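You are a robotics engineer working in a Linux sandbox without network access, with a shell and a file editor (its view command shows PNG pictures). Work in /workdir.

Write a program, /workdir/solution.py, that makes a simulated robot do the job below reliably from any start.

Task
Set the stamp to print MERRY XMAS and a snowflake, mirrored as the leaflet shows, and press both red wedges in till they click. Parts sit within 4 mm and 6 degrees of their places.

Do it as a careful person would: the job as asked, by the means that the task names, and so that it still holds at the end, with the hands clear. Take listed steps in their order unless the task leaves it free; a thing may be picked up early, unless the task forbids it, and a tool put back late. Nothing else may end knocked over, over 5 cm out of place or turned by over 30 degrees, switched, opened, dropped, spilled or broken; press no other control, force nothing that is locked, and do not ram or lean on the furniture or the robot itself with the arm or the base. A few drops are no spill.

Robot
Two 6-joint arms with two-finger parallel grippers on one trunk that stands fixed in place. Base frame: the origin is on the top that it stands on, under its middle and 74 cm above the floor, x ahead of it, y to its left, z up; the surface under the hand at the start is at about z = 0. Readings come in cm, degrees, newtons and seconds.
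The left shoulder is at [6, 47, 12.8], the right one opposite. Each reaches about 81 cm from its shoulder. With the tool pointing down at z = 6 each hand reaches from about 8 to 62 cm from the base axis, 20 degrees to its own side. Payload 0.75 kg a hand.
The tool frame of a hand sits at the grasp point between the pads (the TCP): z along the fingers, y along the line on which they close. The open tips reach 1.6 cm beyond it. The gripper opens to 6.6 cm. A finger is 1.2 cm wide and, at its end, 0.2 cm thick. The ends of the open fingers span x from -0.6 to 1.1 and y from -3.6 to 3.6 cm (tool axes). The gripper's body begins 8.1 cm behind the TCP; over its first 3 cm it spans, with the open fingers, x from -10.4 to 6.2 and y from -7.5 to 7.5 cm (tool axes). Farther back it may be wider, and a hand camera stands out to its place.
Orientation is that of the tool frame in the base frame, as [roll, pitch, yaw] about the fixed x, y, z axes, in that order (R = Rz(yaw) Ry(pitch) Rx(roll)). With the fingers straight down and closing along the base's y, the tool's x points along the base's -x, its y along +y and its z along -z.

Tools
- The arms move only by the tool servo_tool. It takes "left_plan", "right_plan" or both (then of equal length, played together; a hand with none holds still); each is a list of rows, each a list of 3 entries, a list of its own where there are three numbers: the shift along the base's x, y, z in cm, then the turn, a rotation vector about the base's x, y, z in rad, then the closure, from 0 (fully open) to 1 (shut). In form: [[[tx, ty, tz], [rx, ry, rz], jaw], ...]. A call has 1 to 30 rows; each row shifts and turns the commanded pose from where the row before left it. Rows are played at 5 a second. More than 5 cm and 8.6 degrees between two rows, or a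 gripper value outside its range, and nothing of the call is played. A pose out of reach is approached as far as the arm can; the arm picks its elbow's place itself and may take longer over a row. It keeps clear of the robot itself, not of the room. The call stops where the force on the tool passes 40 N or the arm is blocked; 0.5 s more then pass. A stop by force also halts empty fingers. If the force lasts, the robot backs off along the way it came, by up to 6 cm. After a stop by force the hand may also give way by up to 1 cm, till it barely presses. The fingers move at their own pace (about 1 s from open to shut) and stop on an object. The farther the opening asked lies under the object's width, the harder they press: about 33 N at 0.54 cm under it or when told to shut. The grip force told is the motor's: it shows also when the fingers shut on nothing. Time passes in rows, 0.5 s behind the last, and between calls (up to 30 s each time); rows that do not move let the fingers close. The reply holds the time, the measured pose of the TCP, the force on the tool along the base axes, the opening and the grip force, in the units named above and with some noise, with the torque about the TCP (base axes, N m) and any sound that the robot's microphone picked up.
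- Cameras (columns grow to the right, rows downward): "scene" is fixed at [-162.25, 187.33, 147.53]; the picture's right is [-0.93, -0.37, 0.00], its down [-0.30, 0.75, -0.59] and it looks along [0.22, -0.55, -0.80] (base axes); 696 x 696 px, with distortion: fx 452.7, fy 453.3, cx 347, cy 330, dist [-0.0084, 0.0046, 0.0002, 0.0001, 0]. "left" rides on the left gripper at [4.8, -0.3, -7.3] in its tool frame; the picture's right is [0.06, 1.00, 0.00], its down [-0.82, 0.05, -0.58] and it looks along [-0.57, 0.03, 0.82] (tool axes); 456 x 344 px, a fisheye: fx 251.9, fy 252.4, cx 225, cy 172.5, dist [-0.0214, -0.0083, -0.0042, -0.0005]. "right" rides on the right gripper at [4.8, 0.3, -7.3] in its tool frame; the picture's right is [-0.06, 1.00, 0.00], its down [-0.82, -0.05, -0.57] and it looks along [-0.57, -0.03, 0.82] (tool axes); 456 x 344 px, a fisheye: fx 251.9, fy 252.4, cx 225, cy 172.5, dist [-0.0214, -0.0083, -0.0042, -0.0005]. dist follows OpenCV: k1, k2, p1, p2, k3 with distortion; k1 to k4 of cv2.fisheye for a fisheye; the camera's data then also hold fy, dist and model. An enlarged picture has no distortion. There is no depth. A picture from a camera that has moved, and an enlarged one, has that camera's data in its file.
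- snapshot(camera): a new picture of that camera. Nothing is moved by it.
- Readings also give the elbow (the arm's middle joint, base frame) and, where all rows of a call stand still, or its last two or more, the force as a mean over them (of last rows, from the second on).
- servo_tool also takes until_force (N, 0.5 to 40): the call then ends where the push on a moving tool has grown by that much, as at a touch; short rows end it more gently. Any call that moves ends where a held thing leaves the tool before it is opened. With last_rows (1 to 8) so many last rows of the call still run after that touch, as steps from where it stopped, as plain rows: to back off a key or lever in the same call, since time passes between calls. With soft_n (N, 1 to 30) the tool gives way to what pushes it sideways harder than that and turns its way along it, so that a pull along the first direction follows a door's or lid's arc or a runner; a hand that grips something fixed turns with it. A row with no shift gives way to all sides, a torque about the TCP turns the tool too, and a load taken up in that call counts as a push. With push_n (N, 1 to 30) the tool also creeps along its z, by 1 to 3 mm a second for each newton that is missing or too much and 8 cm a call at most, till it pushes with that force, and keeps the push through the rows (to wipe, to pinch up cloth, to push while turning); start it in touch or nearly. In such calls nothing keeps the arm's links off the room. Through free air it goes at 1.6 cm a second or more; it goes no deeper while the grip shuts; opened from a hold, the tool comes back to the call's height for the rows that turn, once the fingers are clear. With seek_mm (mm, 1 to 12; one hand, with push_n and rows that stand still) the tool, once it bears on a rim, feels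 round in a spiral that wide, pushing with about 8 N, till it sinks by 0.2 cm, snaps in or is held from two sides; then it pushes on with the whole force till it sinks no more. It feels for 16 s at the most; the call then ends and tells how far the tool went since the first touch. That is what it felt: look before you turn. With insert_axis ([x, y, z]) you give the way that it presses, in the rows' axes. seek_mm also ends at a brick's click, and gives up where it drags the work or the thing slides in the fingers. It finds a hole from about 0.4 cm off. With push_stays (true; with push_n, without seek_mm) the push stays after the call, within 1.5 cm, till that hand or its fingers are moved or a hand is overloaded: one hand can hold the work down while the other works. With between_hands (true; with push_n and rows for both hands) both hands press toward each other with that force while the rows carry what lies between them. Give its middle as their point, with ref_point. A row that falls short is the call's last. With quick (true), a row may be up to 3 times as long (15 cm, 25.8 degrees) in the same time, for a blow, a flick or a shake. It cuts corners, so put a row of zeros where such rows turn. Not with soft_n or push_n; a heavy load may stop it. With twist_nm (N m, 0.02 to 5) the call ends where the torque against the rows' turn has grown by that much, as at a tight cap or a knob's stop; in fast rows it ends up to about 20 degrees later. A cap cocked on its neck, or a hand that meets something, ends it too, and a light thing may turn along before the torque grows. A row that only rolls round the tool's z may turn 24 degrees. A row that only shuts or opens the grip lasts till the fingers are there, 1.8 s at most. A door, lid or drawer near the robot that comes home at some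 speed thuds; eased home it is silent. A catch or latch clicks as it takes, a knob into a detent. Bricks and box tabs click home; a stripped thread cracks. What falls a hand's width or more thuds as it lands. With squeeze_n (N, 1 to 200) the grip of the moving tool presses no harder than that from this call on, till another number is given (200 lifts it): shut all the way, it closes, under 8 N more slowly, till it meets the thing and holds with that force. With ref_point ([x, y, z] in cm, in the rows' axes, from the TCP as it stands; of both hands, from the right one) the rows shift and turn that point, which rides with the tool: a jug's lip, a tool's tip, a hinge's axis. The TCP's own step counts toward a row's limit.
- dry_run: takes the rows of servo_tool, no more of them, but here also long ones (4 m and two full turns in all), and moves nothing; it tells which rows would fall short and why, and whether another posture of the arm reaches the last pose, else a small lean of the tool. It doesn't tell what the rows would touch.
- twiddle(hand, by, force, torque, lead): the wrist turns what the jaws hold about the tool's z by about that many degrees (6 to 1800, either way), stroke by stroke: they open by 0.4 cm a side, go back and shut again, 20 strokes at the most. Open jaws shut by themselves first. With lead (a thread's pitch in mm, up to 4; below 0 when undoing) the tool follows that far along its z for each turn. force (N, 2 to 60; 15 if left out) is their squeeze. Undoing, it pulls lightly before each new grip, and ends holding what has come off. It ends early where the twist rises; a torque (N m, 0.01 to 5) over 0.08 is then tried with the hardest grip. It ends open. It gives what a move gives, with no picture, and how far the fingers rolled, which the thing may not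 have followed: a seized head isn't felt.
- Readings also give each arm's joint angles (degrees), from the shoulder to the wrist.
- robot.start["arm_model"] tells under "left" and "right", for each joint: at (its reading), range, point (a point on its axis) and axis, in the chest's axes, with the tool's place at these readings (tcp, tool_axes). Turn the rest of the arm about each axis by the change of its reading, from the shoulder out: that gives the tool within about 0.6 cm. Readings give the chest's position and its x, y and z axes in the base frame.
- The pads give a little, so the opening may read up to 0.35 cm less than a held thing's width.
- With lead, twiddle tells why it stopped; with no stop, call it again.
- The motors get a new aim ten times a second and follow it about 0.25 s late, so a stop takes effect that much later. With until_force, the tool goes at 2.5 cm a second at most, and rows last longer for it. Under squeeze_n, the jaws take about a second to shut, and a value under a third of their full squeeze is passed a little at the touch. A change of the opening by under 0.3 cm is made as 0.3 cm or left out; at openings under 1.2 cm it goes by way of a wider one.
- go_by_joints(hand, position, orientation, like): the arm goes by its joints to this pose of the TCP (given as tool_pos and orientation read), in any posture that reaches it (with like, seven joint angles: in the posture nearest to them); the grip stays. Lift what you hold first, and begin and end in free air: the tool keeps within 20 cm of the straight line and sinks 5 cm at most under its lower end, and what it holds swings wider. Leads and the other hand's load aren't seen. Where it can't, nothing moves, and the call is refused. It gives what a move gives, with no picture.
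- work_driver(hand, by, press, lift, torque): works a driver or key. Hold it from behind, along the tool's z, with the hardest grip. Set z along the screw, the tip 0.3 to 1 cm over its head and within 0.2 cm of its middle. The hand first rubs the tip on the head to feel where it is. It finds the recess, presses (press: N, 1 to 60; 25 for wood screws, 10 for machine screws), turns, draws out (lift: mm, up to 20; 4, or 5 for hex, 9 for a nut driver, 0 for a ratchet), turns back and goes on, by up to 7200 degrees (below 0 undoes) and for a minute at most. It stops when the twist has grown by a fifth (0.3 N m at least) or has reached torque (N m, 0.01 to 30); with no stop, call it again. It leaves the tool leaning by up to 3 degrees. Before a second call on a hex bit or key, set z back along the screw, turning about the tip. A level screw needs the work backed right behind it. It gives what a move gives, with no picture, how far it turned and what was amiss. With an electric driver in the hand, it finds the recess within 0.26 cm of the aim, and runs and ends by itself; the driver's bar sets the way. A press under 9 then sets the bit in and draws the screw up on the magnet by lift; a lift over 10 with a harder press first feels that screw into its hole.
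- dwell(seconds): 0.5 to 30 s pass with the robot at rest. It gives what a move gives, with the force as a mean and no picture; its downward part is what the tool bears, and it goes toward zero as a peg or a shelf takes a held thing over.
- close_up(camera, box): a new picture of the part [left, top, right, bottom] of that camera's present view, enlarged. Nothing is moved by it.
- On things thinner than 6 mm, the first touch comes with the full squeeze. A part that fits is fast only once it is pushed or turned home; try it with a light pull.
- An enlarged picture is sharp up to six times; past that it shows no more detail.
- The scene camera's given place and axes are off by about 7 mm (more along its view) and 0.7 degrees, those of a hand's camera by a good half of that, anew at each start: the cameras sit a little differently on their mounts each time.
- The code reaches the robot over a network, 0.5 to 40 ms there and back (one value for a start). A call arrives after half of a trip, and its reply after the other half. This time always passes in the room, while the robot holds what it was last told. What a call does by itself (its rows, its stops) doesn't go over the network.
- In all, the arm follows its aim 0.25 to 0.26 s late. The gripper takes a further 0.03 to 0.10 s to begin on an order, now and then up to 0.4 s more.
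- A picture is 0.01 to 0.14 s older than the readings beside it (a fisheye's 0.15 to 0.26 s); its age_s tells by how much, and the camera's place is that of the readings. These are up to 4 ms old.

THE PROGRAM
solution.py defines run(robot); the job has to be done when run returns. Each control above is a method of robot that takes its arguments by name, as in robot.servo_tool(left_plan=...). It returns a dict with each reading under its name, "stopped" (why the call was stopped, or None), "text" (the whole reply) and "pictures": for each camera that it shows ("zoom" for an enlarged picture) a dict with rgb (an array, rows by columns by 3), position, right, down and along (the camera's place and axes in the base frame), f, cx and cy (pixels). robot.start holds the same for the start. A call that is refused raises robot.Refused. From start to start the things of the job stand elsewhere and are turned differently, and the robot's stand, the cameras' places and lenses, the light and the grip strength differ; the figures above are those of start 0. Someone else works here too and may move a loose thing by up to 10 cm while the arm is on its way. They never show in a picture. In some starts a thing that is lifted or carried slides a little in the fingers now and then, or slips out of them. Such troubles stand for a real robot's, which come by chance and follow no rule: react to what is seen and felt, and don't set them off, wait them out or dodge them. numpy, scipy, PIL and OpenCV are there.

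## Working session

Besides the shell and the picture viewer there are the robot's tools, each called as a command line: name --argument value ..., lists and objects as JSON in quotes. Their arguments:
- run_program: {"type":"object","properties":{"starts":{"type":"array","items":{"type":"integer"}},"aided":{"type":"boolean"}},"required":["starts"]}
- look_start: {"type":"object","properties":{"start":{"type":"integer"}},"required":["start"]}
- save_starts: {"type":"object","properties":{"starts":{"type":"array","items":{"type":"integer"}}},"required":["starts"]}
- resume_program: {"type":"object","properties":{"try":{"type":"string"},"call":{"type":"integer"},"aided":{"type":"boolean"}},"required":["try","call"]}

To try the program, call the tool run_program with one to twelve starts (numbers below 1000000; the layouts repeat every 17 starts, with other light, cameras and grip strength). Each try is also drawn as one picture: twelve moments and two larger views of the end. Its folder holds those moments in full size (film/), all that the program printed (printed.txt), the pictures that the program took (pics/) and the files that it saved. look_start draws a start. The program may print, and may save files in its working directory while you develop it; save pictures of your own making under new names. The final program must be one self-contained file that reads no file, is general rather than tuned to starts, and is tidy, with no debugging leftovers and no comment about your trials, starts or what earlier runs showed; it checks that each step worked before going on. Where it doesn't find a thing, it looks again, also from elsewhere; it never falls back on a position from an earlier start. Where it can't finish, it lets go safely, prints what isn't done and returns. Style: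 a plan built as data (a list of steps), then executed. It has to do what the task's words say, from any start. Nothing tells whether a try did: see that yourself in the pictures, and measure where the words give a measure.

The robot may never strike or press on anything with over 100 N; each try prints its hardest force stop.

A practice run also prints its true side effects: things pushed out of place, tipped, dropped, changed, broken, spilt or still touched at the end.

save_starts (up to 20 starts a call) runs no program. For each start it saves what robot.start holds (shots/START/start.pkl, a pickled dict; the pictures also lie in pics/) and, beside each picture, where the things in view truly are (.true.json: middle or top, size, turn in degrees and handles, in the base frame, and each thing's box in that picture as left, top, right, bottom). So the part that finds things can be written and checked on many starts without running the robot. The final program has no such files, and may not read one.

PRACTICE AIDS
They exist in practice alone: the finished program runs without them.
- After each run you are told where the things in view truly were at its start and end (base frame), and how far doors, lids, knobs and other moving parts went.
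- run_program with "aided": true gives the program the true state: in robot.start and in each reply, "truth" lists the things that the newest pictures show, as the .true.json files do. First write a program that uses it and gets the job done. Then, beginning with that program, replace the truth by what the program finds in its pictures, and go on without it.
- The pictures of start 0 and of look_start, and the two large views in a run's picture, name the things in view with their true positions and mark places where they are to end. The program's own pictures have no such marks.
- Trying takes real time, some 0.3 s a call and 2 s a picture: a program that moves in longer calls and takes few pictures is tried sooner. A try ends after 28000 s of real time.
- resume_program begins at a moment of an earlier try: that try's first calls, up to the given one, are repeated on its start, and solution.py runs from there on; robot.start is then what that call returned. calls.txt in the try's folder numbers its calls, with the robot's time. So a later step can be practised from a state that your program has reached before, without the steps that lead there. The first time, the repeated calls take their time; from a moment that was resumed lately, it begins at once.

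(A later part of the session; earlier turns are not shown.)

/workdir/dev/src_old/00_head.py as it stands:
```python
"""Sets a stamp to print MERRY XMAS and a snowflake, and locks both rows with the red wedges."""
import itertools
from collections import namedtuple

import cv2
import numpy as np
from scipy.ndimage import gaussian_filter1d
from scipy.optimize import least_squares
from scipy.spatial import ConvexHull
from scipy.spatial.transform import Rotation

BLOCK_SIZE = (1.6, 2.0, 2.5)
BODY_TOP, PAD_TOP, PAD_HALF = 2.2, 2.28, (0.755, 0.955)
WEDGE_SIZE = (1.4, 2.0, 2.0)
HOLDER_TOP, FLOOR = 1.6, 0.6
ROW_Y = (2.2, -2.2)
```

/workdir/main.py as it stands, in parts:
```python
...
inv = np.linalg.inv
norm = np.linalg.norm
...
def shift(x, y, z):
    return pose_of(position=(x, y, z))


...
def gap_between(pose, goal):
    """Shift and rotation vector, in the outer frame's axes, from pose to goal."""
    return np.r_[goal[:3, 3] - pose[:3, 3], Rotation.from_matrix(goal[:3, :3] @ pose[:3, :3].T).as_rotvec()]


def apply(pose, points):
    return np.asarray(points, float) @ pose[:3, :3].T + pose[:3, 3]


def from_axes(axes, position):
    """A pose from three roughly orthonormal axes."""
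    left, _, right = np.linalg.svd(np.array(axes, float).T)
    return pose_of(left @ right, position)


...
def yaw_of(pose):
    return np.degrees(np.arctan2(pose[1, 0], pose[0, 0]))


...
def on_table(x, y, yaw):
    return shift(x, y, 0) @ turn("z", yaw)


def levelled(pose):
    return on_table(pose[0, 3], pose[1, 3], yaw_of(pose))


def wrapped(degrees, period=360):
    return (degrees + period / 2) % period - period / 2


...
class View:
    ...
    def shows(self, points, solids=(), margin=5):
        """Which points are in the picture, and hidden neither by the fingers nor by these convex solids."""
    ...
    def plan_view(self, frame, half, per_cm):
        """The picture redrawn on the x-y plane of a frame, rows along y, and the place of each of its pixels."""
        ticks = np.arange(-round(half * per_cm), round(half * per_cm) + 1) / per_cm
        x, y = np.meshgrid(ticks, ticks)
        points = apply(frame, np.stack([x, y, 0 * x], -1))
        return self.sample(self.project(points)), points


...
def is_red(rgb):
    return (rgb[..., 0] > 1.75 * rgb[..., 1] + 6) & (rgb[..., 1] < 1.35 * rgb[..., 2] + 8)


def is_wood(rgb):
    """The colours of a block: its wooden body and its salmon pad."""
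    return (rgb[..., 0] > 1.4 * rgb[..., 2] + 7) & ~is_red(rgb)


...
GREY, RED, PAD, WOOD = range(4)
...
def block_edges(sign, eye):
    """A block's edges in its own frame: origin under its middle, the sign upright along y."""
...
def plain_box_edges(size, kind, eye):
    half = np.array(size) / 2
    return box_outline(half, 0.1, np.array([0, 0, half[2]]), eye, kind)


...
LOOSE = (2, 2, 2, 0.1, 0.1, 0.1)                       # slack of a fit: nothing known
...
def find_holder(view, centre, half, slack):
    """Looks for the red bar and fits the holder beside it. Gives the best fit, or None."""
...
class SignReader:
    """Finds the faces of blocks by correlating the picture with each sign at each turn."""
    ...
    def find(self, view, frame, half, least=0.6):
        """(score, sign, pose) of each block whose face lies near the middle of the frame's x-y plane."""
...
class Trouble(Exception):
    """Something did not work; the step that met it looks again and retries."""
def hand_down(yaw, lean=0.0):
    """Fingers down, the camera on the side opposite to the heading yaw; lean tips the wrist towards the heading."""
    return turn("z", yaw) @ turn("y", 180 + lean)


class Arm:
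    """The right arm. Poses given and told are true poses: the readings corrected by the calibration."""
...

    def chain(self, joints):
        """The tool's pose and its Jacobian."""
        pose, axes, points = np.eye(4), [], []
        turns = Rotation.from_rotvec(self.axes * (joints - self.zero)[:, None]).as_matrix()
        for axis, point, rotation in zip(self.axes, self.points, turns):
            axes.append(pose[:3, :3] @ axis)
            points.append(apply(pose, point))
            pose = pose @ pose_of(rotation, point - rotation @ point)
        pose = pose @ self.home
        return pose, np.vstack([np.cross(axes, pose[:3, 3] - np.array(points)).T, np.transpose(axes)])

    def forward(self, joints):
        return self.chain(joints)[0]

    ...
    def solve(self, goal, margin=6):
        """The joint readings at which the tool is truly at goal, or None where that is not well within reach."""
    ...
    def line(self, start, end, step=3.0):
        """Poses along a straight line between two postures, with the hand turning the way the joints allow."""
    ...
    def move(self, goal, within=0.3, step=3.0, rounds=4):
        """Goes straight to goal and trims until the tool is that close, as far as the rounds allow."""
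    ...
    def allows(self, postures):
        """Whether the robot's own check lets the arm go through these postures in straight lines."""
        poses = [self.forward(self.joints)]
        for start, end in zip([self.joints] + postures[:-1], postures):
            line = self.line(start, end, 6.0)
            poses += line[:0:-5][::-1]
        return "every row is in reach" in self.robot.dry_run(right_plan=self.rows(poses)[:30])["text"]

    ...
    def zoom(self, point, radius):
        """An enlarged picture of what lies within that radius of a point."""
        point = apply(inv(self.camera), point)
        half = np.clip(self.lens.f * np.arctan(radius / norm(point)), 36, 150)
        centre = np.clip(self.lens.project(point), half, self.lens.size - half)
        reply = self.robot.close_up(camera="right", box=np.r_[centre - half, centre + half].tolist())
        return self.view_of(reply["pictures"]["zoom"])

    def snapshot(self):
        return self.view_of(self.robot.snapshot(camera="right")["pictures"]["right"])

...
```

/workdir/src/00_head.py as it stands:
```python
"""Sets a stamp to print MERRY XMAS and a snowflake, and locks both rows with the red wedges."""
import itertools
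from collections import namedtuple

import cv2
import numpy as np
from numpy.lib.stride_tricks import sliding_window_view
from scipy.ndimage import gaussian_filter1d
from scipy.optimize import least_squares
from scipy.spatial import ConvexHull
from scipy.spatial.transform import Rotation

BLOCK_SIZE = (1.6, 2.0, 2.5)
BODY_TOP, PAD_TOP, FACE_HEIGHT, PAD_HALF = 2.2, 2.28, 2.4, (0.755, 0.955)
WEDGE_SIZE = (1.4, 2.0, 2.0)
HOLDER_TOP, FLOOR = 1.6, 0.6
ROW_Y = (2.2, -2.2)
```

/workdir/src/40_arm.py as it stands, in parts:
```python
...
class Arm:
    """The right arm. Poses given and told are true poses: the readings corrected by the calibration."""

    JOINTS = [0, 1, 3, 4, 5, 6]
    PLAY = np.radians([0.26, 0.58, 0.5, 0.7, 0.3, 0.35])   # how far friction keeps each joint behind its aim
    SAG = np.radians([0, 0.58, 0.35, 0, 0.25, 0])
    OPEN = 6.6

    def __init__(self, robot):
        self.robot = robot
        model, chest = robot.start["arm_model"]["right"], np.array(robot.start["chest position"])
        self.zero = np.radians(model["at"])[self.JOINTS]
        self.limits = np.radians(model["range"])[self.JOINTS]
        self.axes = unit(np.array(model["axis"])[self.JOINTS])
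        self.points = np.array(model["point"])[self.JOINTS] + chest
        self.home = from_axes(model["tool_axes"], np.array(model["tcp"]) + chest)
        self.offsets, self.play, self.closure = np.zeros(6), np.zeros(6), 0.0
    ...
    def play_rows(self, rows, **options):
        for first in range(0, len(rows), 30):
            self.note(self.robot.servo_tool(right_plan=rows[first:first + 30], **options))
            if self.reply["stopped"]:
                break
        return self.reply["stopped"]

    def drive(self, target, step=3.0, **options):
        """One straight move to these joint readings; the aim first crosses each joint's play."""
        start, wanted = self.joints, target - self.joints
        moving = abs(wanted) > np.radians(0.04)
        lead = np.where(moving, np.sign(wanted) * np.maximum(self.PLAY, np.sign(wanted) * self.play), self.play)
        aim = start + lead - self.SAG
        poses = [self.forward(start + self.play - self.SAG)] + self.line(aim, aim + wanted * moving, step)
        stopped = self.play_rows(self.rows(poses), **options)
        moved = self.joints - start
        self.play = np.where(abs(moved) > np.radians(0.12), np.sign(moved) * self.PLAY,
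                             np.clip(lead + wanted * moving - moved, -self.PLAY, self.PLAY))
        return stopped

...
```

View /workdir/dev/a.png

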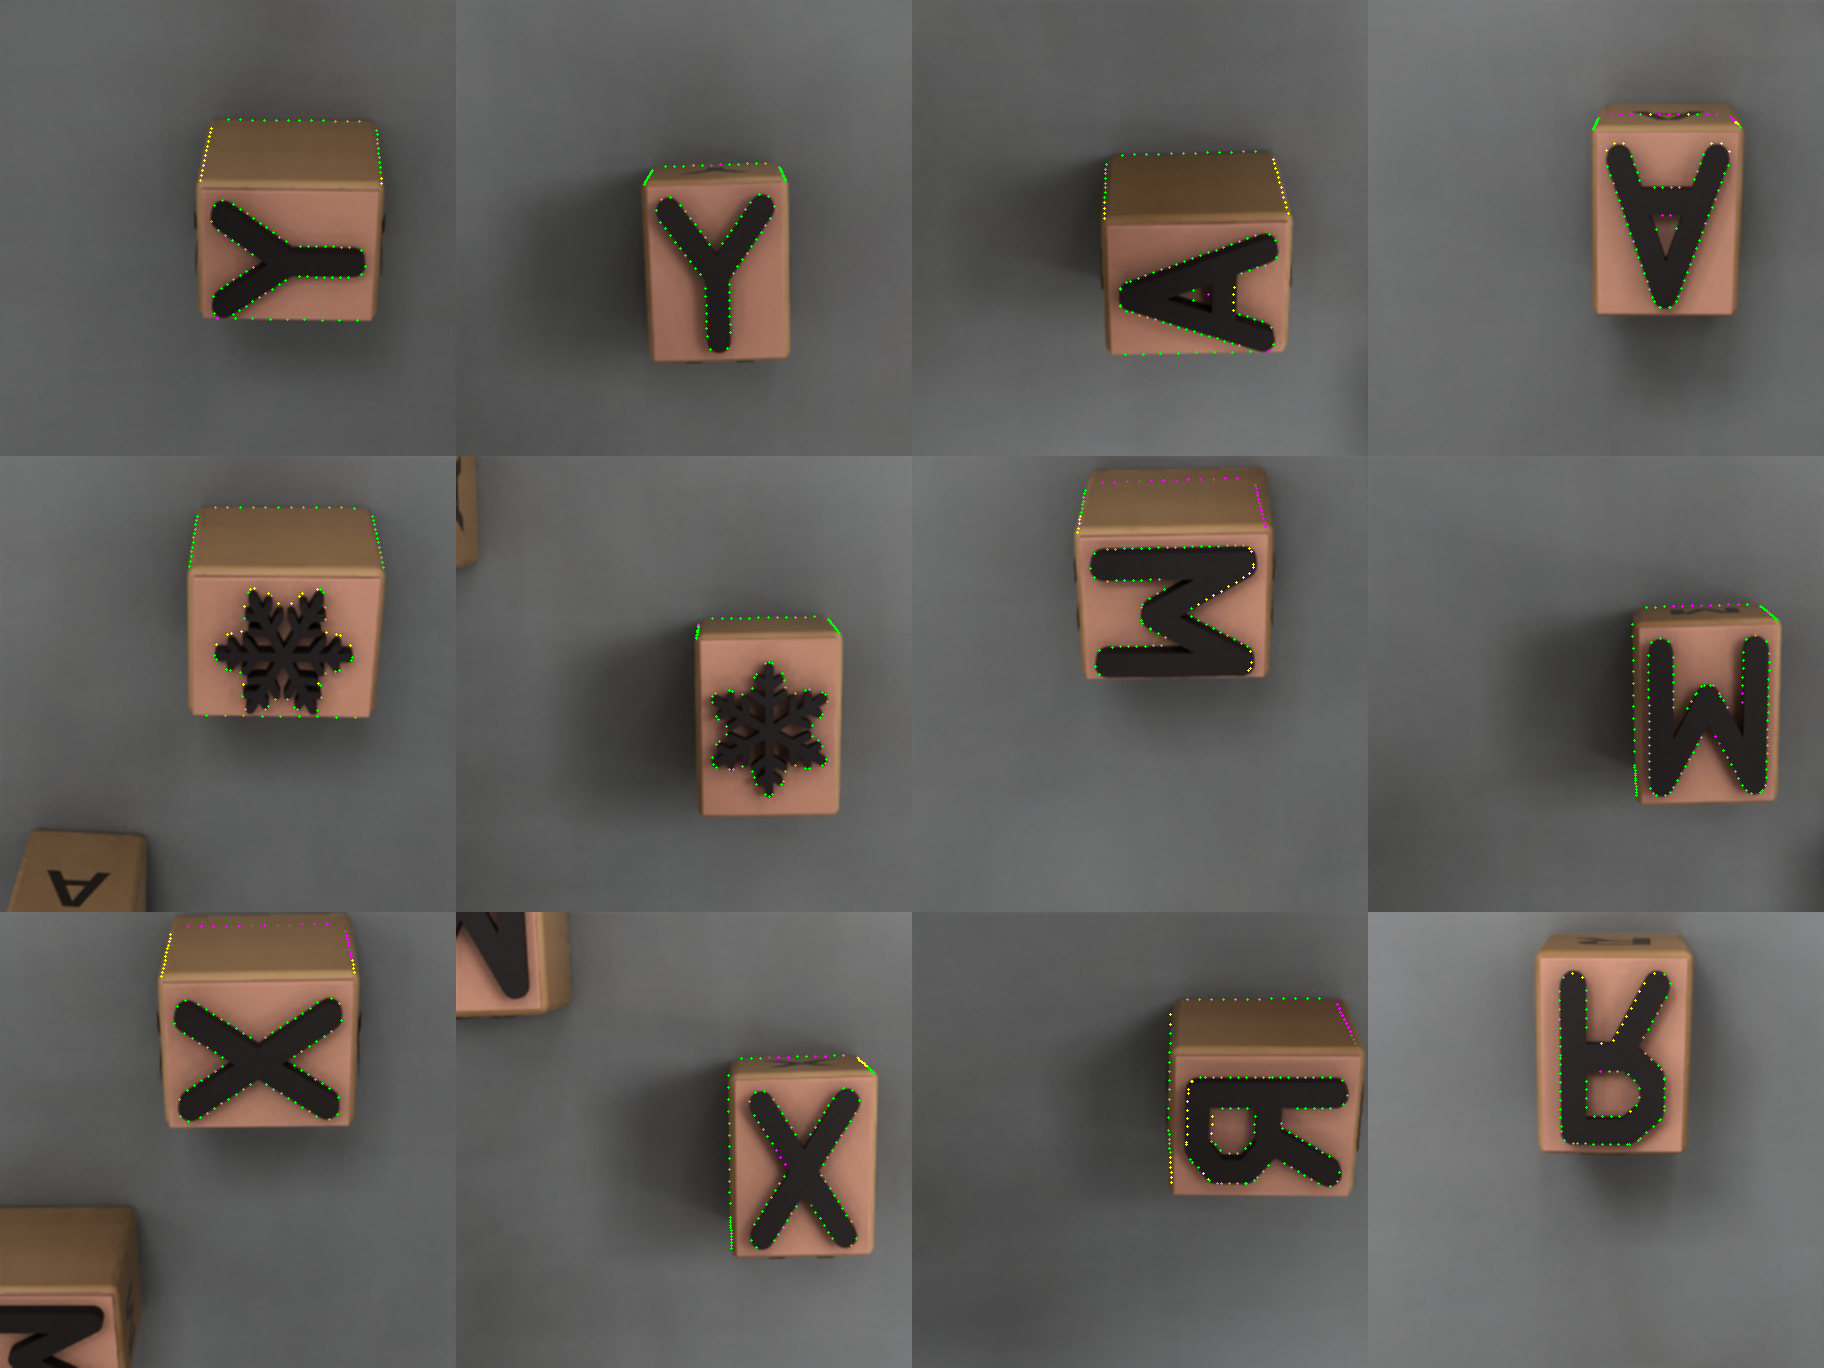

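```bash
cd /workdir; cat >> src/35_find.py <<'E'
def find_leaflet(view):
    """A frame on the line where the leaflet stands on the table, x pointing away from the robot, or None."""
    image, places = view.plan_view(shift(55, -25, 0), 24, 4)
    paper = (image[..., 0] > 135) & (image[..., 0] > image[..., 2] + 5) & ~is_wood(image) & ~is_red(image)
    paper &= view.shows(places)
    rows = np.flatnonzero(paper.any(1))
    front = places[rows, paper[rows].argmax(1)]
    if len(front) < 30:
        return None
    lines = [on_table(x, y, yaw) for x, y, _ in front[::3] for yaw in range(-30, 31)]
    votes = [(abs(apply(inv(line), front)[:, 0]) < 0.35).sum() for line in lines]
    return lines[np.argmax(votes)] if max(votes) >= 30 else None


E
cat > src/50_room.py <<'E'
# ---------------------------------------------------------------- moving about

class Mover:
    """Chooses poses and routes that keep the hand's body off the table, the leaflet and the robot."""

    BODY = np.array([(x, side * y, z) for side in (1, -1) for x, y, z in
                     [(-10.4, 2.5, -10), (-10.4, 2.5, -16), (-7, 2.5, -8.1), (6.2, 2.2, -7.3), (6.2, 2.2, -11),
                      (2, 7.5, -8.1), (-2, 7.5, -8.1), (2, 7.5, -12), (-2, 7.5, -12), (3, 4, -20), (-3, 4, -20),
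                      (0, 3.6, 1.6), (0, 5.5, -4)]])
    POSTS = [(0, 0, 5.0, 9), (0, 0, 2.5, 200), (6, -47, 8, 16)]     # the robot's own: x, y, radius, height
    LEAFLET_SLOPE = 0.5
    SIGHT = np.radians(18)          # from the fingers' direction: the camera's best line of sight past them
    HUB = (27, -30, 14)

    def __init__(self, arm):
        self.arm, self.leaflet, self.margin = arm, None, 4.0

    def is_clear(self, pose):
        body = apply(pose, self.BODY)
        for x, y, radius, height in self.POSTS:
            if np.any((norm(body[:, :2] - (x, y), axis=1) < radius + self.margin) & (body[:, 2] < height + self.margin)):
                return False
        if self.leaflet is None:
            return True
        ahead, _, height = apply(inv(self.leaflet), body).T
        return bool(np.all(ahead < self.LEAFLET_SLOPE * height - self.margin))

    def admits(self, *poses):
        return all(self.is_clear(pose) for pose in poses) and all(self.arm.solve(pose) is not None for pose in poses)

    def leg_is_clear(self, start, end):
        offsets = self.arm.offsets
        return all(self.is_clear(pose) and self.arm.solve(pose, margin=0) is not None
                   for pose in self.arm.line(start + offsets, end + offsets)[1:-1])

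    def routes(self, goal):
        start, end = self.arm.joints, self.arm.solve(goal, margin=1)
        if end is None:
            return
        if self.leg_is_clear(start, end):
            yield [end]
        hubs = [self.arm.solve(shift(*self.HUB) @ hand_down(heading)) for heading in range(0, 360, 30)]
        firsts, lasts = ([hub for hub in sorted((hub for hub in hubs if hub is not None), key=lambda hub: abs(hub - posture)[5])[:5]
                          if self.leg_is_clear(posture, hub)] for posture in (start, end))
        for first, last in itertools.product(firsts[:2], lasts[:2]):
            yield [first, last, end]

    def go(self, goal, within=0.5):
        """Takes the hand through free air to goal. Tells whether there was a way."""
        for route in self.routes(goal):
            if self.arm.allows(route):
                for posture in route[:-1]:
                    self.arm.move(self.arm.forward(posture + self.arm.offsets), within=3)
                self.arm.move(goal, within)
                return True
        return False

    def viewpoint(self, point, distance, heading, lean):
        """The pose from which the camera sees a point past the fingers."""
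        hand = hand_down(heading, lean)
        seen_at = self.arm.mount[:3, 3] + distance * np.array([-np.sin(self.SIGHT), 0, np.cos(self.SIGHT)])
        return shift(*point) @ hand @ shift(*-seen_at)

    def look_at(self, point, distance, heading=None, lean=np.degrees(SIGHT)):
        """Goes to the admitted viewpoint that is nearest to this heading and lean. Tells whether there was one."""
        bearing = self.arm.bearing(point) if heading is None else heading
        choices = sorted(itertools.product(range(-180, 180, 30), range(-16, 43, 6)),
                         key=lambda choice: abs(choice[0]) / 6 + abs(choice[1] - lean))
        poses = (self.viewpoint(point, distance, bearing + by, tip) for by, tip in choices)
        return any(self.go(pose, within=2) for pose in itertools.islice(filter(self.admits, poses), 12))


E
python3 - <<'E'
s=open('/workdir/src/40_arm.py').read()
s=s.replace('''    def chain(self, joints):''','''    def bearing(self, point):
        """The direction (degrees) from the shoulder to a point."""
        return np.degrees(np.arctan2(point[1] - self.points[1, 1], point[0] - self.points[1, 0]))

    def chain(self, joints):''')
open('/workdir/src/40_arm.py','w').write(s)
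E
cat > src/60_scout.py <<'E'
# ---------------------------------------------------------------- finding the way around the table

class Part:
    """A block or a wedge. Its frame lies under its middle when it stands upright."""

    def __init__(self, sign, pose):
        self.sign, self.pose = sign, pose
        self.size = WEDGE_SIZE if sign == WEDGE else BLOCK_SIZE

    @property
    def centre(self):
        return apply(self.pose, (0, 0, self.size[2] / 2))

    def edges(self, eye):
        return plain_box_edges(self.size, RED, eye) if self.sign == WEDGE else block_edges(self.sign, eye)


class Scout:
    """Keeps track of the holder and the parts."""

    TILES = [(x, y, 0) for x, ys in ((28, (-22, -37, -52)), (42, (-52, -37, -22, -7)), (28, (-7,)), (14, (-9, -22, -37)))
             for y in ys]

    def __init__(self, arm, mover):
        self.arm, self.mover, self.reader = arm, mover, SignReader()
        self.holder, self.loose, self.placed = None, [], []

    def search_holder(self, slack):
        for tile in self.TILES:
            if self.mover.look_at(tile, 34):
                fit = find_holder(self.arm.zoom(tile, 13), tile, 13, slack)
                if fit:
                    self.holder = fit.pose
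                    return
        raise Trouble("the holder is nowhere to be seen")

    def calibrate(self):
        sightings = []
        for distance, by, lean in [(28, 0, 12), (24, 70, 24), (18, 140, 0), (26, 100, -10), (17, 0, 30), (26, -70, -4),
                                   (18, -140, 18), (15, -80, 6)]:
            centre = apply(self.holder, (0, 0, HOLDER_TOP))
            if self.mover.look_at(centre, distance, self.arm.bearing(centre) + by, lean):
                view = self.arm.zoom(centre, 9)
                fit = find_holder(view, centre, 10, LOOSE)
                if fit:
                    sightings.append((self.arm.joints, view.to_camera @ fit.pose))
                    misses = self.arm.calibrate(sightings)
                    self.holder = levelled(self.arm.camera @ sightings[-1][1])
                    print("cal", round(fit.support, 2), fit.found, misses.round(2), self.holder[:2, 3].round(2), round(yaw_of(self.holder), 1))
                else:
                    print("cal none")


E
sed -i 's/^ROW_Y = .*/ROW_Y = (2.2, -2.2)\nWEDGE = "wedge"/' src/00_head.py
cat > dev/dbg.py <<'E'


# ======== dev harness
import pickle, time
np.set_printoptions(precision=2, suppress=True, linewidth=200)
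LOG = dict(views=[], drives=[], calls=[])
TRUTH = {}
class Proxy:
    def __init__(s, robot):
        s.r = robot; s.start = robot.start; s.Refused = robot.Refused; s.n = 0; s.note(robot.start)
    def note(s, rep):
        if rep.get('truth'): TRUTH['now'] = rep['truth']; TRUTH.setdefault('first', rep['truth'])
        if 'time_s' in rep: TRUTH['t'] = rep['time_s']
    def __getattr__(s, name):
        def call(**k):
            rep = getattr(s.r, name)(**k); s.n += 1; TRUTH['n'] = s.n; s.note(rep)
            LOG['calls'].append((s.n, name, k, {a: b for a, b in rep.items() if a != 'pictures'}))
            return rep
        return call
_view_of = Arm.view_of
def view_of(s, pic):
    v = _view_of(s, pic)
    import traceback
    who = [f.name for f in traceback.extract_stack()[-6:-2]]
    LOG['views'].append(dict(n=TRUTH.get('n'), pic=pic, balance=s.balance, camera=v.camera, fingers=v.fingers, pose=s.pose, joints=s.joints, width=s.width, truth=TRUTH.get('now'), who=who))
    return v
Arm.view_of = view_of
_drive = Arm.drive
def drive(s, target, *a, **k):
    q0, play = s.joints, s.play; r = _drive(s, target, *a, **k)
    LOG['drives'].append((TRUTH.get('n'), q0, target, s.joints, play, gap_between(s.forward(s.joints), s.forward(target)), k, r))
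    return r
Arm.drive = drive
def truth_of(name): return [t for t in TRUTH['now'] if name in t['name']]
def run(robot):
    try: dev_run(Proxy(robot))
    finally:
        print('time', TRUTH.get('t'), 'calls', TRUTH.get('n'), 'pics', len(LOG['views']), 'cpu', round(time.process_time()))
        pickle.dump(LOG, open('log.pkl', 'wb'))
E
cat > dev/build.sh <<'E'
#!/bin/bash
# build.sh [exp.py] : dev build;  build.sh final : clean build
cd /workdir
cat src/*.py > main.py
if [ "$1" = final ]; then cp main.py solution.py
elif [ -n "$1" ]; then cat main.py dev/dbg.py $1 > solution.py
else (cat main.py; echo; echo "dev_run = run"; cat dev/dbg.py) > solution.py; fi
python3 -m py_compile solution.py && wc -l main.py
E
chmod +x dev/build.sh
cat > dev/e1.py <<'E'
def dev_run(robot):
    arm = Arm(robot); mover = Mover(arm); sc = Scout(arm, mover)
    if robot.start['left_tool_pos'][1] < 20: robot.servo_tool(left_plan=[[[0,3,0.3],[0,0,0],0]]*14)
    mover.leaflet = find_leaflet(arm.view_of(robot.start['pictures']['right']))
    print('leaflet', None if mover.leaflet is None else (mover.leaflet[:2,3], yaw_of(mover.leaflet)))
    sc.search_holder(LOOSE); sc.calibrate(); mover.margin = 1.2
    print(np.degrees(arm.offsets), arm.mount[:3,3])
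    mover.look_at((42,-25,0),30,0,6); mover.leaflet = find_leaflet(arm.snapshot())
    print('leaflet', None if mover.leaflet is None else (mover.leaflet[:2,3], yaw_of(mover.leaflet)))
    for tile in sc.TILES:
        if mover.look_at(tile, 34):
            v = arm.zoom(tile, 12); out=[]
            for s,sign,p in sc.reader.find(v, shift(tile[0],tile[1],FACE_HEIGHT), 11):
                t = min(truth_of('block'), key=lambda t: norm(t['centre'][:2]-p[:2,3]))
                out.append(f"{sign}{s:.2f} {norm(t['centre'][:2]-p[:2,3]):.2f} {wrapped(t['yaw']-yaw_of(p)):.0f}")
            print(tile, out)
        else: print(tile,'no view')
    for t in [t for t in TRUTH['first'] if 'wedge' in t['name']]:
        for by, lean, d in ((0,18,14),(90,0,14),(180,-10,14),(270,-10,14),(0,-10,14)):
            if mover.look_at(t['centre'], d, t['yaw']+by, lean): arm.zoom(np.array(t['centre']), 2.0)
E
dev/build.sh dev/e1.py
```

```text
796 main.py
```

run_program --starts '[1,6]' --aided true

```text
start 1: the program ran to its end; ended at 114 s after 97 calls; force stops 0; side effects: none; picture: runs/009_start1/film.png
truly, at the start (base frame, cm): type holder middle [38.0, -21.6, 0.8], turned 1.0 degrees; letter m block middle [24.6, -9.4, 1.3], turned -174.0 degrees; letter e block middle [32.1, -13.2, 1.3], turned -124.0 degrees; letter r block middle [27.5, -2.5, 1.3], turned -5.0 degrees; letter r block middle [24.1, -23.6, 1.3], turned -174.0 degrees; letter y block middle [29.5, -54.3, 1.3], turned 107.0 degrees; letter x block middle [26.3, -30.0, 1.3], turned -68.0 degrees; letter m block middle [25.2, -34.2, 1.3], turned -68.0 degrees; letter a block middle [35.4, -40.4, 1.3], turned -159.0 degrees; letter s block middle [44.5, -4.5, 1.3], turned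 -74.0 degrees; snowflake block middle [35.9, -35.4, 1.3], turned -66.0 degrees; red wedge middle [40.6, -30.6, 0.7], turned 28.0 degrees; red wedge middle [18.4, -33.6, 0.7], turned 105.0 degrees; thick rainbow tag middle [40.5, 49.3, 2.3], turned -90.0 degrees; rainbow trimmings board middle [34.0, 46.0, 1.1], turned -90.0 degrees; sample card middle [43.5, 27.5, 0.5], turned -90.0 degrees
truly, at the end (base frame, cm): type holder middle [38.0, -21.6, 0.8], turned 1.0 degrees; letter m block middle [24.6, -9.4, 1.3], turned -174.0 degrees; letter e block middle [32.1, -13.2, 1.3], turned -124.0 degrees; letter r block middle [27.5, -2.5, 1.3], turned -5.0 degrees; letter r block middle [24.1, -23.6, 1.3], turned -174.0 degrees; letter x block middle [26.3, -30.0, 1.3], turned -68.0 degrees; letter m block middle [25.2, -34.2, 1.3], turned -68.0 degrees; letter a block middle [35.4, -40.4, 1.3], turned -159.0 degrees; letter s block middle [44.5, -4.5, 1.3], turned -74.0 degrees; snowflake block middle [35.9, -35.4, 1.3], turned -66.0 degrees; red wedge middle [40.6, -30.6, 0.7], turned 28.0 degrees; red wedge middle [18.4, -33.6, 0.7], turned 105.0 degrees; thick rainbow tag middle [40.5, 49.3, 2.3], turned -90.0 degrees; rainbow trimmings board middle [34.0, 46.0, 1.1], turned -90.0 degrees; sample card middle [43.5, 27.5, 0.5], turned -90.0 degrees; joy tag leaflet middle [62.6, 27.5, 13.3], turned -90.0 degrees
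leaflet (array([ 51.25, -44.5 ]), np.float64(-3.0000000000000004))
cal 1.0 318 [0.] [ 37.99 -22.12] -0.9
cal 0.99 316 [0.13 0.18] [ 37.14 -22.17] -1.4
cal 1.0 318 [0.22 0.33 0.1 ] [ 36.84 -22.28] -5.1
cal 0.98 312 [0.41 0.44 0.22 0.72] [ 37.93 -22.6 ] -4.5
cal 0.99 314 [0.92 0.2  0.08 0.88 0.24] [ 37.56 -22.52] -4.2
cal 0.88 280 [0.97 0.27 0.16 0.69 0.27 0.3 ] [ 38.03 -23.16] -4.7
cal 0.99 314 [1.03 0.16 0.14 0.74 0.18 0.4  0.15] [ 38.3  -23.19] -4.6
cal 0.87 274 [1.03 0.16 0.12 0.78 0.16 0.41 0.16 0.05] [ 38.14 -23.19] 0.1
[-1.85 -0.35 -0.26 -2.18  3.21  0.96] [ 4.63 -0.17 -6.95]
leaflet (array([ 51.25, -36.25]), np.float64(-2.0))
(28, -22, 0) ['X0.93 1.51 180', 'E0.89 1.32 4', 'R0.86 1.42 6']
(28, -37, 0) ['A0.92 3.29 6', 'X0.92 2.09 -173', 'M0.91 2.06 7', '*0.85 1.91 96', 'E0.62 2.57 -9']
(28, -52, 0) ['Y0.91 3.33 10']
(42, -52, 0) ['A0.90 1.05 -1']
(42, -37, 0) ['A0.92 0.92 -1', '*0.89 0.76 -178', 'A0.86 17.60 -62', 'M0.81 17.72 -62', 'X0.76 17.95 118', '*0.65 16.03 -156', 'S0.60 17.46 -148']
(42, -22, 0) ['E0.91 0.45 4']
(42, -7, 0) ['S0.92 1.72 -179', 'E0.75 0.20 4', 'Y0.62 6.21 158']
(28, -7, 0) ['E0.94 0.65 4', 'R0.90 0.63 2', 'M0.90 0.30 6']
(14, -9, 0) ['M0.89 1.37 6']
(14, -22, 0) ['R0.90 2.91 6']
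(14, -37, 0) ['M0.87 2.92 7']
time 114.2 calls 97 pics 32 cpu 9

start 6: the program ran to its end; ended at 134 s after 117 calls; force stops 0; side effects: none; picture: runs/009_start6/film.png
truly, at the start (base frame, cm): type holder middle [20.1, -9.2, 0.8], turned -112.0 degrees; letter m block middle [32.1, -22.6, 1.3], turned -8.0 degrees; letter e block middle [46.8, -28.8, 1.3], turned -20.0 degrees; letter r block middle [38.3, -22.9, 1.3], turned -100.0 degrees; letter r block middle [41.3, -42.2, 1.3], turned -44.0 degrees; letter y block middle [21.7, -19.9, 1.3], turned -86.0 degrees; letter x block middle [44.6, -12.5, 1.3], turned 18.0 degrees; letter m block middle [41.6, -31.8, 1.3], turned 126.0 degrees; letter a block middle [27.1, -26.4, 1.3], turned 105.0 degrees; letter s block middle [30.8, -18.7, 1.3], turned -20.0 degrees; snowflake block middle [32.1, -40.5, 1.3], turned -32.0 degrees; red wedge middle [47.7, -24.5, 0.7], turned 140.0 degrees; red wedge middle [33.5, -1.0, 0.7], turned 134.0 degrees; gold joy topper middle [25.5, 9.0, 2.5], turned -90.0 degrees; thick burgundy tag middle [40.5, 5.7, 2.3], turned -90.0 degrees; burgundy trimmings board middle [34.0, 9.0, 1.1], turned -90.0 degrees
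truly, at the end (base frame, cm): type holder middle [20.1, -9.2, 0.8], turned -112.0 degrees; letter m block middle [32.1, -22.6, 1.3], turned -8.0 degrees; letter e block middle [46.8, -28.8, 1.3], turned -20.0 degrees; letter r block middle [38.3, -22.9, 1.3], turned -100.0 degrees; letter r block middle [41.3, -42.2, 1.3], turned -44.0 degrees; letter y block middle [21.7, -19.9, 1.3], turned -86.0 degrees; letter x block middle [44.6, -12.5, 1.3], turned 18.0 degrees; letter m block middle [41.6, -31.8, 1.3], turned 126.0 degrees; letter a block middle [27.1, -26.4, 1.3], turned 105.0 degrees; letter s block middle [30.8, -18.7, 1.3], turned -20.0 degrees; snowflake block middle [32.1, -40.5, 1.3], turned -32.0 degrees; red wedge middle [47.7, -24.5, 0.7], turned 140.0 degrees; red wedge middle [33.5, -1.0, 0.7], turned 134.0 degrees; thick burgundy tag middle [40.5, 5.7, 2.3], turned -90.0 degrees; burgundy trimmings board middle [34.0, 9.0, 1.1], turned -90.0 degrees; gold joy topper middle [25.5, 9.0, 2.5], turned -90.0 degrees
leaflet (array([ 52.25, -43.75]), np.float64(-1.0))
cal 1.0 318 [0.] [20.8  -9.62] -112.6
cal 0.99 315 [0.03 0.04] [20.81 -9.05] -112.2
cal 0.98 289 [0.14 0.14 0.12] [20.95 -9.39] -112.2
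cal 0.99 312 [0.19 0.17 0.04 0.33] [21.08 -9.62] -112.8
cal 0.99 314 [0.3  0.07 0.08 0.32 0.12] [21.32 -9.69] -113.1
cal 0.97 306 [0.47 0.05 0.07 0.26 0.08 0.09] [21.47 -9.94] -113.2
cal 1.0 318 [0.44 0.05 0.1  0.32 0.05 0.16 0.09] [21.38 -9.78] -114.1
cal 0.96 267 [0.47 0.05 0.09 0.33 0.06 0.12 0.09 0.08] [21.37 -9.89] -112.4
[-0.6   0.15 -0.12 -3.16 -0.48  0.25] [ 4.71  0.69 -7.16]
leaflet (array([ 54.25, -22.  ]), np.float64(0.0))
(28, -22, 0) ['Y0.93 0.99 -4', 'A0.92 1.01 0', 'S0.91 1.06 -178', 'M0.88 1.16 -0', 'R0.84 1.17 5']
(28, -37, 0) ['*0.88 1.60 -174']
(28, -52, 0) ['*0.89 1.31 -174']
(42, -52, 0) ['*0.89 1.24 178', 'R0.88 1.45 1']
(42, -37, 0) ['*0.88 0.78 178', 'E0.88 1.00 2', 'M0.88 0.97 -2', 'R0.85 0.92 1']
(42, -22, 0) ['M0.93 0.99 -0', 'X0.89 1.14 3', 'E0.89 1.05 2', 'M0.88 0.96 -2', 'S0.87 0.91 -178', 'R0.87 1.05 -2']
(42, -7, 0) ['X0.91 1.59 3', 'Y0.63 14.24 -117']
(28, -7, 0) []
(14, -9, 0) []
(14, -22, 0) ['Y0.92 1.48 4']
(14, -37, 0) []
time 133.7 calls 117 pics 39 cpu 12
```

```bash
cd /workdir; cat > dev/t2.py <<'E'
from load import *
class R: pass
run=sys.argv[1]; s=int(run.split('start')[1])%17
L=pickle.load(open(f'runs/{run}/log.pkl','rb'))
r=R(); r.start=pickle.load(open(f'shots/{s}/start.pkl','rb')); a=Arm(r)
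for v in L['views'][1:14]:
    p=v['pic']; cam=from_axes([p[k] for k in('right','down','along')],p['position'])
    g=gap_between(a.forward(v['joints'])@a.given_mount,cam); print(v['n'],g[:3],np.degrees(g[3:]),p.get('age_s'))
for d in L['drives'][:30]: print(d[0],np.degrees(d[2]-d[1]),np.degrees(d[3]-d[2]),d[5][:3])
print([ (c[1],c[3].keys()) for c in L['calls'] if c[1]=='close_up'][0])
E
python3 dev/t2.py 009_start1
```

```text
3 [-0.05 -0.08  0.04] [-0.01 -0.06  0.06] 0.237
6 [-0.02 -0.06 -0.02] [ 0.03 -0.02  0.02] 0.23
9 [ 0.04 -0.24 -0.  ] [ 0.07 -0.   -0.01] 0.243
12 [ 0.17 -0.14  0.  ] [0.13 0.09 0.04] 0.26
15 [ 0.12 -0.2  -0.01] [ 0.12 -0.01 -0.06] 0.242
18 [-0.08 -0.08  0.09] [-0.02 -0.08  0.01] 0.259
21 [ 0.04  0.06 -0.  ] [-0.03 -0.03 -0.04] 0.255
24 [0.21 0.02 0.06] [-0.04  0.12 -0.04] 0.234
27 [0.09 0.06 0.01] [-0.09  0.05  0.04] 0.247
30 [-0.03  0.02 -0.01] [-0.02 -0.08 -0.02] 0.231
33 [-0.07 -0.11  0.06] [-0.03 -0.04  0.06] 0.25
36 [-0.08 -0.06  0.01] [-0.02 -0.04 -0.01] 0.25
39 [-0.01  0.03  0.01] [-0.05 -0.02 -0.03] 0.259
2 [ 19.47  36.3  -40.48  -0.2   23.21 -29.03] [ 0.12  0.25  0.6  -0.67 -0.35  0.23] [-0.11  0.08  0.44]
5 [-6.52  8.8  -6.69  0.71 -8.61 -0.19] [-0.03  0.09 -0.08  0.93  0.1  -0.57] [ 0.19 -0.21  0.02]
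8 [ 11.03  -0.74  12.63 -20.18 -13.44 -54.76] [-0.06 -0.06  0.4  -0.34 -0.6   0.47] [-0.16  0.06  0.14]
11 [-13.57 -15.13  27.82  18.75 -30.12 -86.33] [ 0.19  0.26 -0.88  0.63  1.09  0.41] [ 0.15 -0.3  -0.24]
14 [-14.12   5.26 -19.46  10.58  19.83  20.61] [-0.39  0.11 -0.02  0.04  0.68 -0.86] [0.06 0.33 0.06]
17 [ 12.95  31.82 -30.86  -8.48  26.56 118.99] [ 0.16  1.32 -1.98 -0.91  1.6  -0.48] [-0.2   0.05  0.09]
20 [  9.4  -41.84  42.93  -2.91 -34.66  80.7 ] [ 0.36  0.1  -0.38 -0.82 -0.12  0.49] [-0.17 -0.14 -0.15]
23 [-20.34  -4.43  22.84  24.01 -28.52  40.45] [-0.13 -0.73  1.05  0.87 -0.97 -0.22] [ 0.19  0.04 -0.04]
26 [  5.57  15.44 -17.52 -11.55  16.33 -47.77] [ 0.32  0.01  0.21 -1.19  0.13  0.36] [0.09 0.23 0.17]
29 [ -0.66  -0.4  -25.35  -3.01  29.93 -40.95] [-0.29 -0.45 -0.62  0.42  0.67  0.11] [ 0.04  0.11 -0.67]
32 [ 18.37   1.07  -5.73  -4.5   18.2  -31.12] [ 0.33  1.19 -0.32 -0.36 -0.03  0.06] [-0.14 -0.33  0.66]
35 [-24.45 -19.77  24.51   0.38  -5.58  -0.01] [-0.13  0.13 -0.76  1.09  0.11  0.06] [-0.07 -0.36 -0.29]
38 [-37.08  -3.19   4.18  -1.08  -0.46  -0.04] [-0.39 -0.92  0.87 -1.4   0.08 -0.87] [ 0.61  0.54 -0.06]
41 [  5.17  29.92 -39.67   1.38   9.72   0.79] [-0.02  1.74 -2.04  1.05  1.04  0.74] [-0.51 -0.24  0.29]
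44 [ 23.46 -10.32  13.44  -1.07  -9.87  -0.73] [ 0.17 -0.11  0.26 -0.89 -0.63 -0.01] [-0.17  0.13  0.09]
47 [ 15.9   16.02 -25.32   8.23   8.08  29.95] [ 0.2  -0.07  0.5   1.03 -0.28 -0.03] [ 0.3  -0.37  0.12]
50 [  5.84   3.49  -4.81  10.8  -18.93  84.97] [-0.02  1.87 -3.8  -0.08  2.01  0.79] [-0.28 -0.12 -0.19]
53 [  1.12 -49.25  88.98 -19.12 -32.1   13.05] [ 0.   -1.1   0.24 -0.82  0.26  0.41] [ 0.01  0.35 -0.4 ]
54 [   0.01    1.14   -0.28    0.78   -0.19 -120.38] [ 1.26  0.11 -0.17 -0.3  -0.5   1.86] [ 0.16 -0.55 -0.04]
55 [ 21.14  36.71 -69.56   0.32  41.41 -10.64] [ 0.46 -1.2   3.44 -0.17 -1.2  -0.1 ] [0.55 0.43 0.75]
58 [16.46 -4.18  5.47  0.2   3.67  0.12] [-0.05  0.23 -0.97 -0.12  0.69 -0.2 ] [-0.08 -0.04 -0.32]
61 [ -5.76 -17.    25.26   0.16  -2.21   0.25] [-0.6  -0.39 -0.34  0.06 -0.23  0.1 ] [-0.31 -0.01 -0.33]
64 [-20.13 -24.97  25.37   0.     0.56   0.07] [ 0.47 -0.33  0.05 -0.05  0.2   0.47] [ 0.19  0.06 -0.1 ]
67 [-26.16  53.7  -28.15  -0.76 -25.49  -2.71] [-0.07  0.77 -0.04 -1.62 -0.49 -0.99] [-0.36  0.5   0.61]
70 [  1.19 -18.44  24.41  -0.05 -26.26 -86.92] [ 0.51  0.59 -1.33 -0.72  2.05  1.34] [ 0.05 -0.12 -0.2 ]
73 [ -5.24   6.32  -8.33   7.32   9.82 -68.67] [-0.01  0.06  0.02  1.1   0.47  0.22] [ 0.29 -0.26 -0.01]
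77 [  9.25  -5.98   8.9  -16.55 -11.47 255.74] [-0.31  0.19 -0.33  0.1  -0.25 -1.26] [-0.3   0.01 -0.02]
80 [  -6.08   -7.6    10.65   11.68  -13.71 -100.7 ] [ 0.2   0.01 -0.27  0.64  0.53  0.82] [ 0.15 -0.26 -0.1 ]
83 [ 40.72 -15.03  21.09 -14.49  20.01 -30.07] [-0.87 -1.02  0.22 -0.84  0.01 -1.2 ] [-0.5   0.26 -0.32]
86 [ -20.99  -11.18    6.77   16.29   -7.74 -118.21] [ 1.83 -0.9   0.54 -0.22 -0.47  2.59] [ 0.48 -0.27 -0.06]
('close_up', dict_keys(['stopped', 'text', '1.91 times; it has an f, cx and cy of its own', 'truth']))
```

```bash
cd /workdir; python3 - <<'E'
s=open('/workdir/src/40_arm.py').read()
s=s.replace('''        stopped = self.play_rows(self.rows(poses), **options)
''','''        stopped = self.play_rows(self.rows(poses + poses[-1:] * self.REST), **options)
''').replace('''    OPEN = 6.6
''','''    OPEN = 6.6
    REST = 3        # still rows after a move, so that the next picture shows the arm at rest
''')
open('/workdir/src/40_arm.py','w').write(s)
E
dev/build.sh dev/e1.py
```

```text
797 main.py
```

run_program --starts '[1,6]' --aided true

```text
start 1: the program ran to its end; ended at 126 s after 95 calls; force stops 0; side effects: none; picture: runs/010_start1/film.png
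truly, at the start (base frame, cm): type holder middle [38.0, -21.6, 0.8], turned 1.0 degrees; letter m block middle [24.6, -9.4, 1.3], turned -174.0 degrees; letter e block middle [32.1, -13.2, 1.3], turned -124.0 degrees; letter r block middle [27.5, -2.5, 1.3], turned -5.0 degrees; letter r block middle [24.1, -23.6, 1.3], turned -174.0 degrees; letter y block middle [29.5, -54.3, 1.3], turned 107.0 degrees; letter x block middle [26.3, -30.0, 1.3], turned -68.0 degrees; letter m block middle [25.2, -34.2, 1.3], turned -68.0 degrees; letter a block middle [35.4, -40.4, 1.3], turned -159.0 degrees; letter s block middle [44.5, -4.5, 1.3], turned -74.0 degrees; snowflake block middle [35.9, -35.4, 1.3], turned -66.0 degrees; red wedge middle [40.6, -30.6, 0.7], turned 28.0 degrees; red wedge middle [18.4, -33.6, 0.7], turned 105.0 degrees; thick rainbow tag middle [40.5, 49.3, 2.3], turned -90.0 degrees; rainbow trimmings board middle [34.0, 46.0, 1.1], turned -90.0 degrees; sample card middle [43.5, 27.5, 0.5], turned -90.0 degrees
truly, at the end (base frame, cm): type holder middle [38.0, -21.6, 0.8], turned 1.0 degrees; letter m block middle [24.6, -9.4, 1.3], turned -174.0 degrees; letter e block middle [32.1, -13.2, 1.3], turned -124.0 degrees; letter r block middle [27.5, -2.5, 1.3], turned -5.0 degrees; letter r block middle [24.1, -23.6, 1.3], turned -174.0 degrees; letter x block middle [26.3, -30.0, 1.3], turned -68.0 degrees; letter m block middle [25.2, -34.2, 1.3], turned -68.0 degrees; letter a block middle [35.4, -40.4, 1.3], turned -159.0 degrees; letter s block middle [44.5, -4.5, 1.3], turned -74.0 degrees; snowflake block middle [35.9, -35.4, 1.3], turned -66.0 degrees; red wedge middle [40.6, -30.6, 0.7], turned 28.0 degrees; red wedge middle [18.4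, -33.6, 0.7], turned 105.0 degrees; thick rainbow tag middle [40.5, 49.3, 2.3], turned -90.0 degrees; rainbow trimmings board middle [34.0, 46.0, 1.1], turned -90.0 degrees; sample card middle [43.5, 27.5, 0.5], turned -90.0 degrees; joy tag leaflet middle [62.6, 27.5, 13.3], turned -90.0 degrees
leaflet (array([ 51.25, -44.5 ]), np.float64(-3.0000000000000004))
cal 1.0 318 [0.] [ 37.46 -21.91] -0.1
cal 0.99 315 [0.01 0.01] [ 37.4  -22.06] 1.0
cal 1.0 318 [0.01 0.02 0.01] [ 37.31 -22.27] 0.2
cal 0.98 312 [0.01 0.02 0.02 0.01] [ 37.35 -22.23] 0.2
cal 0.99 309 [0.02 0.01 0.02 0.01 0.01] [ 37.38 -22.23] 0.5
cal 0.88 280 [0.02 0.01 0.02 0.02 0.02 0.02] [ 37.36 -22.2 ] 0.3
cal 1.0 313 [0.02 0.01 0.02 0.02 0.02 0.03 0.04] [ 37.33 -22.2 ] 0.3
cal 0.89 273 [0.02 0.01 0.03 0.02 0.03 0.04 0.04 0.04] [ 37.34 -22.19] 0.3
[-0.   -0.2   0.49 -2.29  2.2  -0.08] [ 4.78  0.07 -7.28]
leaflet (array([ 50.5, -36. ]), np.float64(-1.0))
(28, -22, 0) ['E0.90 0.70 4', 'X0.89 0.79 180', 'R0.88 0.72 -1']
(28, -37, 0) ['X0.93 0.83 180', 'M0.89 0.87 -0', 'A0.88 1.08 -1', '*0.86 1.01 -178']
(28, -52, 0) ['Y0.93 1.25 2']
(42, -52, 0) ['Y0.80 1.01 178', 'X0.62 17.54 96']
(42, -37, 0) ['A0.93 1.04 -1', '*0.88 0.90 -178', 'A0.86 17.61 -62', 'X0.81 17.95 118', 'S0.80 17.47 -148', 'M0.78 17.73 -62', '*0.61 15.96 -156']
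(42, -22, 0) ['E0.88 0.70 4']
(42, -7, 0) ['S0.90 0.71 -179', 'E0.78 0.70 4', 'Y0.66 6.67 151']
(28, -7, 0) ['E0.88 0.75 4', 'M0.86 0.49 -1', 'R0.86 0.56 2']
(14, -9, 0) ['M0.86 0.56 -1']
(14, -22, 0) ['R0.83 0.77 -1']
(14, -37, 0) ['M0.89 0.91 -0']
time 126.5 calls 95 pics 32 cpu 9

start 6: the program ran to its end; ended at 155 s after 117 calls; force stops 0; side effects: none; picture: runs/010_start6/film.png
truly, at the start (base frame, cm): type holder middle [20.1, -9.2, 0.8], turned -112.0 degrees; letter m block middle [32.1, -22.6, 1.3], turned -8.0 degrees; letter e block middle [46.8, -28.8, 1.3], turned -20.0 degrees; letter r block middle [38.3, -22.9, 1.3], turned -100.0 degrees; letter r block middle [41.3, -42.2, 1.3], turned -44.0 degrees; letter y block middle [21.7, -19.9, 1.3], turned -86.0 degrees; letter x block middle [44.6, -12.5, 1.3], turned 18.0 degrees; letter m block middle [41.6, -31.8, 1.3], turned 126.0 degrees; letter a block middle [27.1, -26.4, 1.3], turned 105.0 degrees; letter s block middle [30.8, -18.7, 1.3], turned -20.0 degrees; snowflake block middle [32.1, -40.5, 1.3], turned -32.0 degrees; red wedge middle [47.7, -24.5, 0.7], turned 140.0 degrees; red wedge middle [33.5, -1.0, 0.7], turned 134.0 degrees; gold joy topper middle [25.5, 9.0, 2.5], turned -90.0 degrees; thick burgundy tag middle [40.5, 5.7, 2.3], turned -90.0 degrees; burgundy trimmings board middle [34.0, 9.0, 1.1], turned -90.0 degrees
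truly, at the end (base frame, cm): type holder middle [20.1, -9.2, 0.8], turned -112.0 degrees; letter m block middle [32.1, -22.6, 1.3], turned -8.0 degrees; letter e block middle [46.8, -28.8, 1.3], turned -20.0 degrees; letter r block middle [38.3, -22.9, 1.3], turned -100.0 degrees; letter r block middle [41.3, -42.2, 1.3], turned -44.0 degrees; letter y block middle [21.7, -19.9, 1.3], turned -86.0 degrees; letter x block middle [44.6, -12.5, 1.3], turned 18.0 degrees; letter m block middle [41.6, -31.8, 1.3], turned 126.0 degrees; letter a block middle [27.1, -26.4, 1.3], turned 105.0 degrees; letter s block middle [30.8, -18.7, 1.3], turned -20.0 degrees; snowflake block middle [32.1, -40.5, 1.3], turned -32.0 degrees; red wedge middle [47.7, -24.5, 0.7], turned 140.0 degrees; red wedge middle [33.5, -1.0, 0.7], turned 134.0 degrees; thick burgundy tag middle [40.5, 5.7, 2.3], turned -90.0 degrees; burgundy trimmings board middle [34.0, 9.0, 1.1], turned -90.0 degrees; gold joy topper middle [25.5, 9.0, 2.5], turned -90.0 degrees
leaflet (array([ 52.25, -43.75]), np.float64(-1.0))
cal 1.0 318 [0.] [21.16 -9.64] -113.1
cal 1.0 318 [0.01 0.01] [21.01 -9.62] -112.8
cal 0.98 305 [0.01 0.01 0.  ] [20.92 -9.64] -113.0
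cal 0.99 312 [0.01 0.01 0.01 0.01] [20.94 -9.66] -113.0
cal 1.0 309 [0.03 0.02 0.01 0.01 0.04] [20.97 -9.68] -113.2
cal 0.98 310 [0.03 0.03 0.01 0.02 0.04 0.02] [20.91 -9.67] -113.2
cal 1.0 318 [0.02 0.02 0.01 0.01 0.04 0.02 0.02] [20.91 -9.68] -113.2
cal 0.95 260 [0.02 0.02 0.01 0.01 0.04 0.02 0.02 0.02] [20.9  -9.69] -113.1
[-0.    0.19  0.14 -3.08 -0.73  0.64] [ 4.71  0.74 -7.25]
leaflet (array([ 53.25, -40.75]), np.float64(0.0))
(28, -22, 0) ['A0.93 0.77 0', 'Y0.93 0.77 4', 'M0.90 0.93 -0', 'S0.89 0.83 -178', 'R0.82 1.00 5']
(28, -37, 0) ['*0.86 0.68 178']
(28, -52, 0) ['*0.87 0.71 -174']
(42, -52, 0) ['R0.88 0.85 1', '*0.76 0.66 178']
(42, -37, 0) ['E0.89 1.05 2', '*0.88 0.71 178', 'M0.88 0.88 -2', 'R0.86 0.82 1']
(42, -22, 0) ['X0.92 1.17 3', 'S0.91 0.83 -178', 'M0.91 0.88 -0', 'M0.88 0.84 -2', 'E0.86 1.02 2', 'R0.84 0.93 -2']
(42, -7, 0) ['X0.90 1.24 3', 'Y0.63 14.44 -117']
(28, -7, 0) []
(14, -9, 0) []
(14, -22, 0) ['Y0.90 0.82 4']
(14, -37, 0) []
time 154.9 calls 117 pics 39 cpu 11
```

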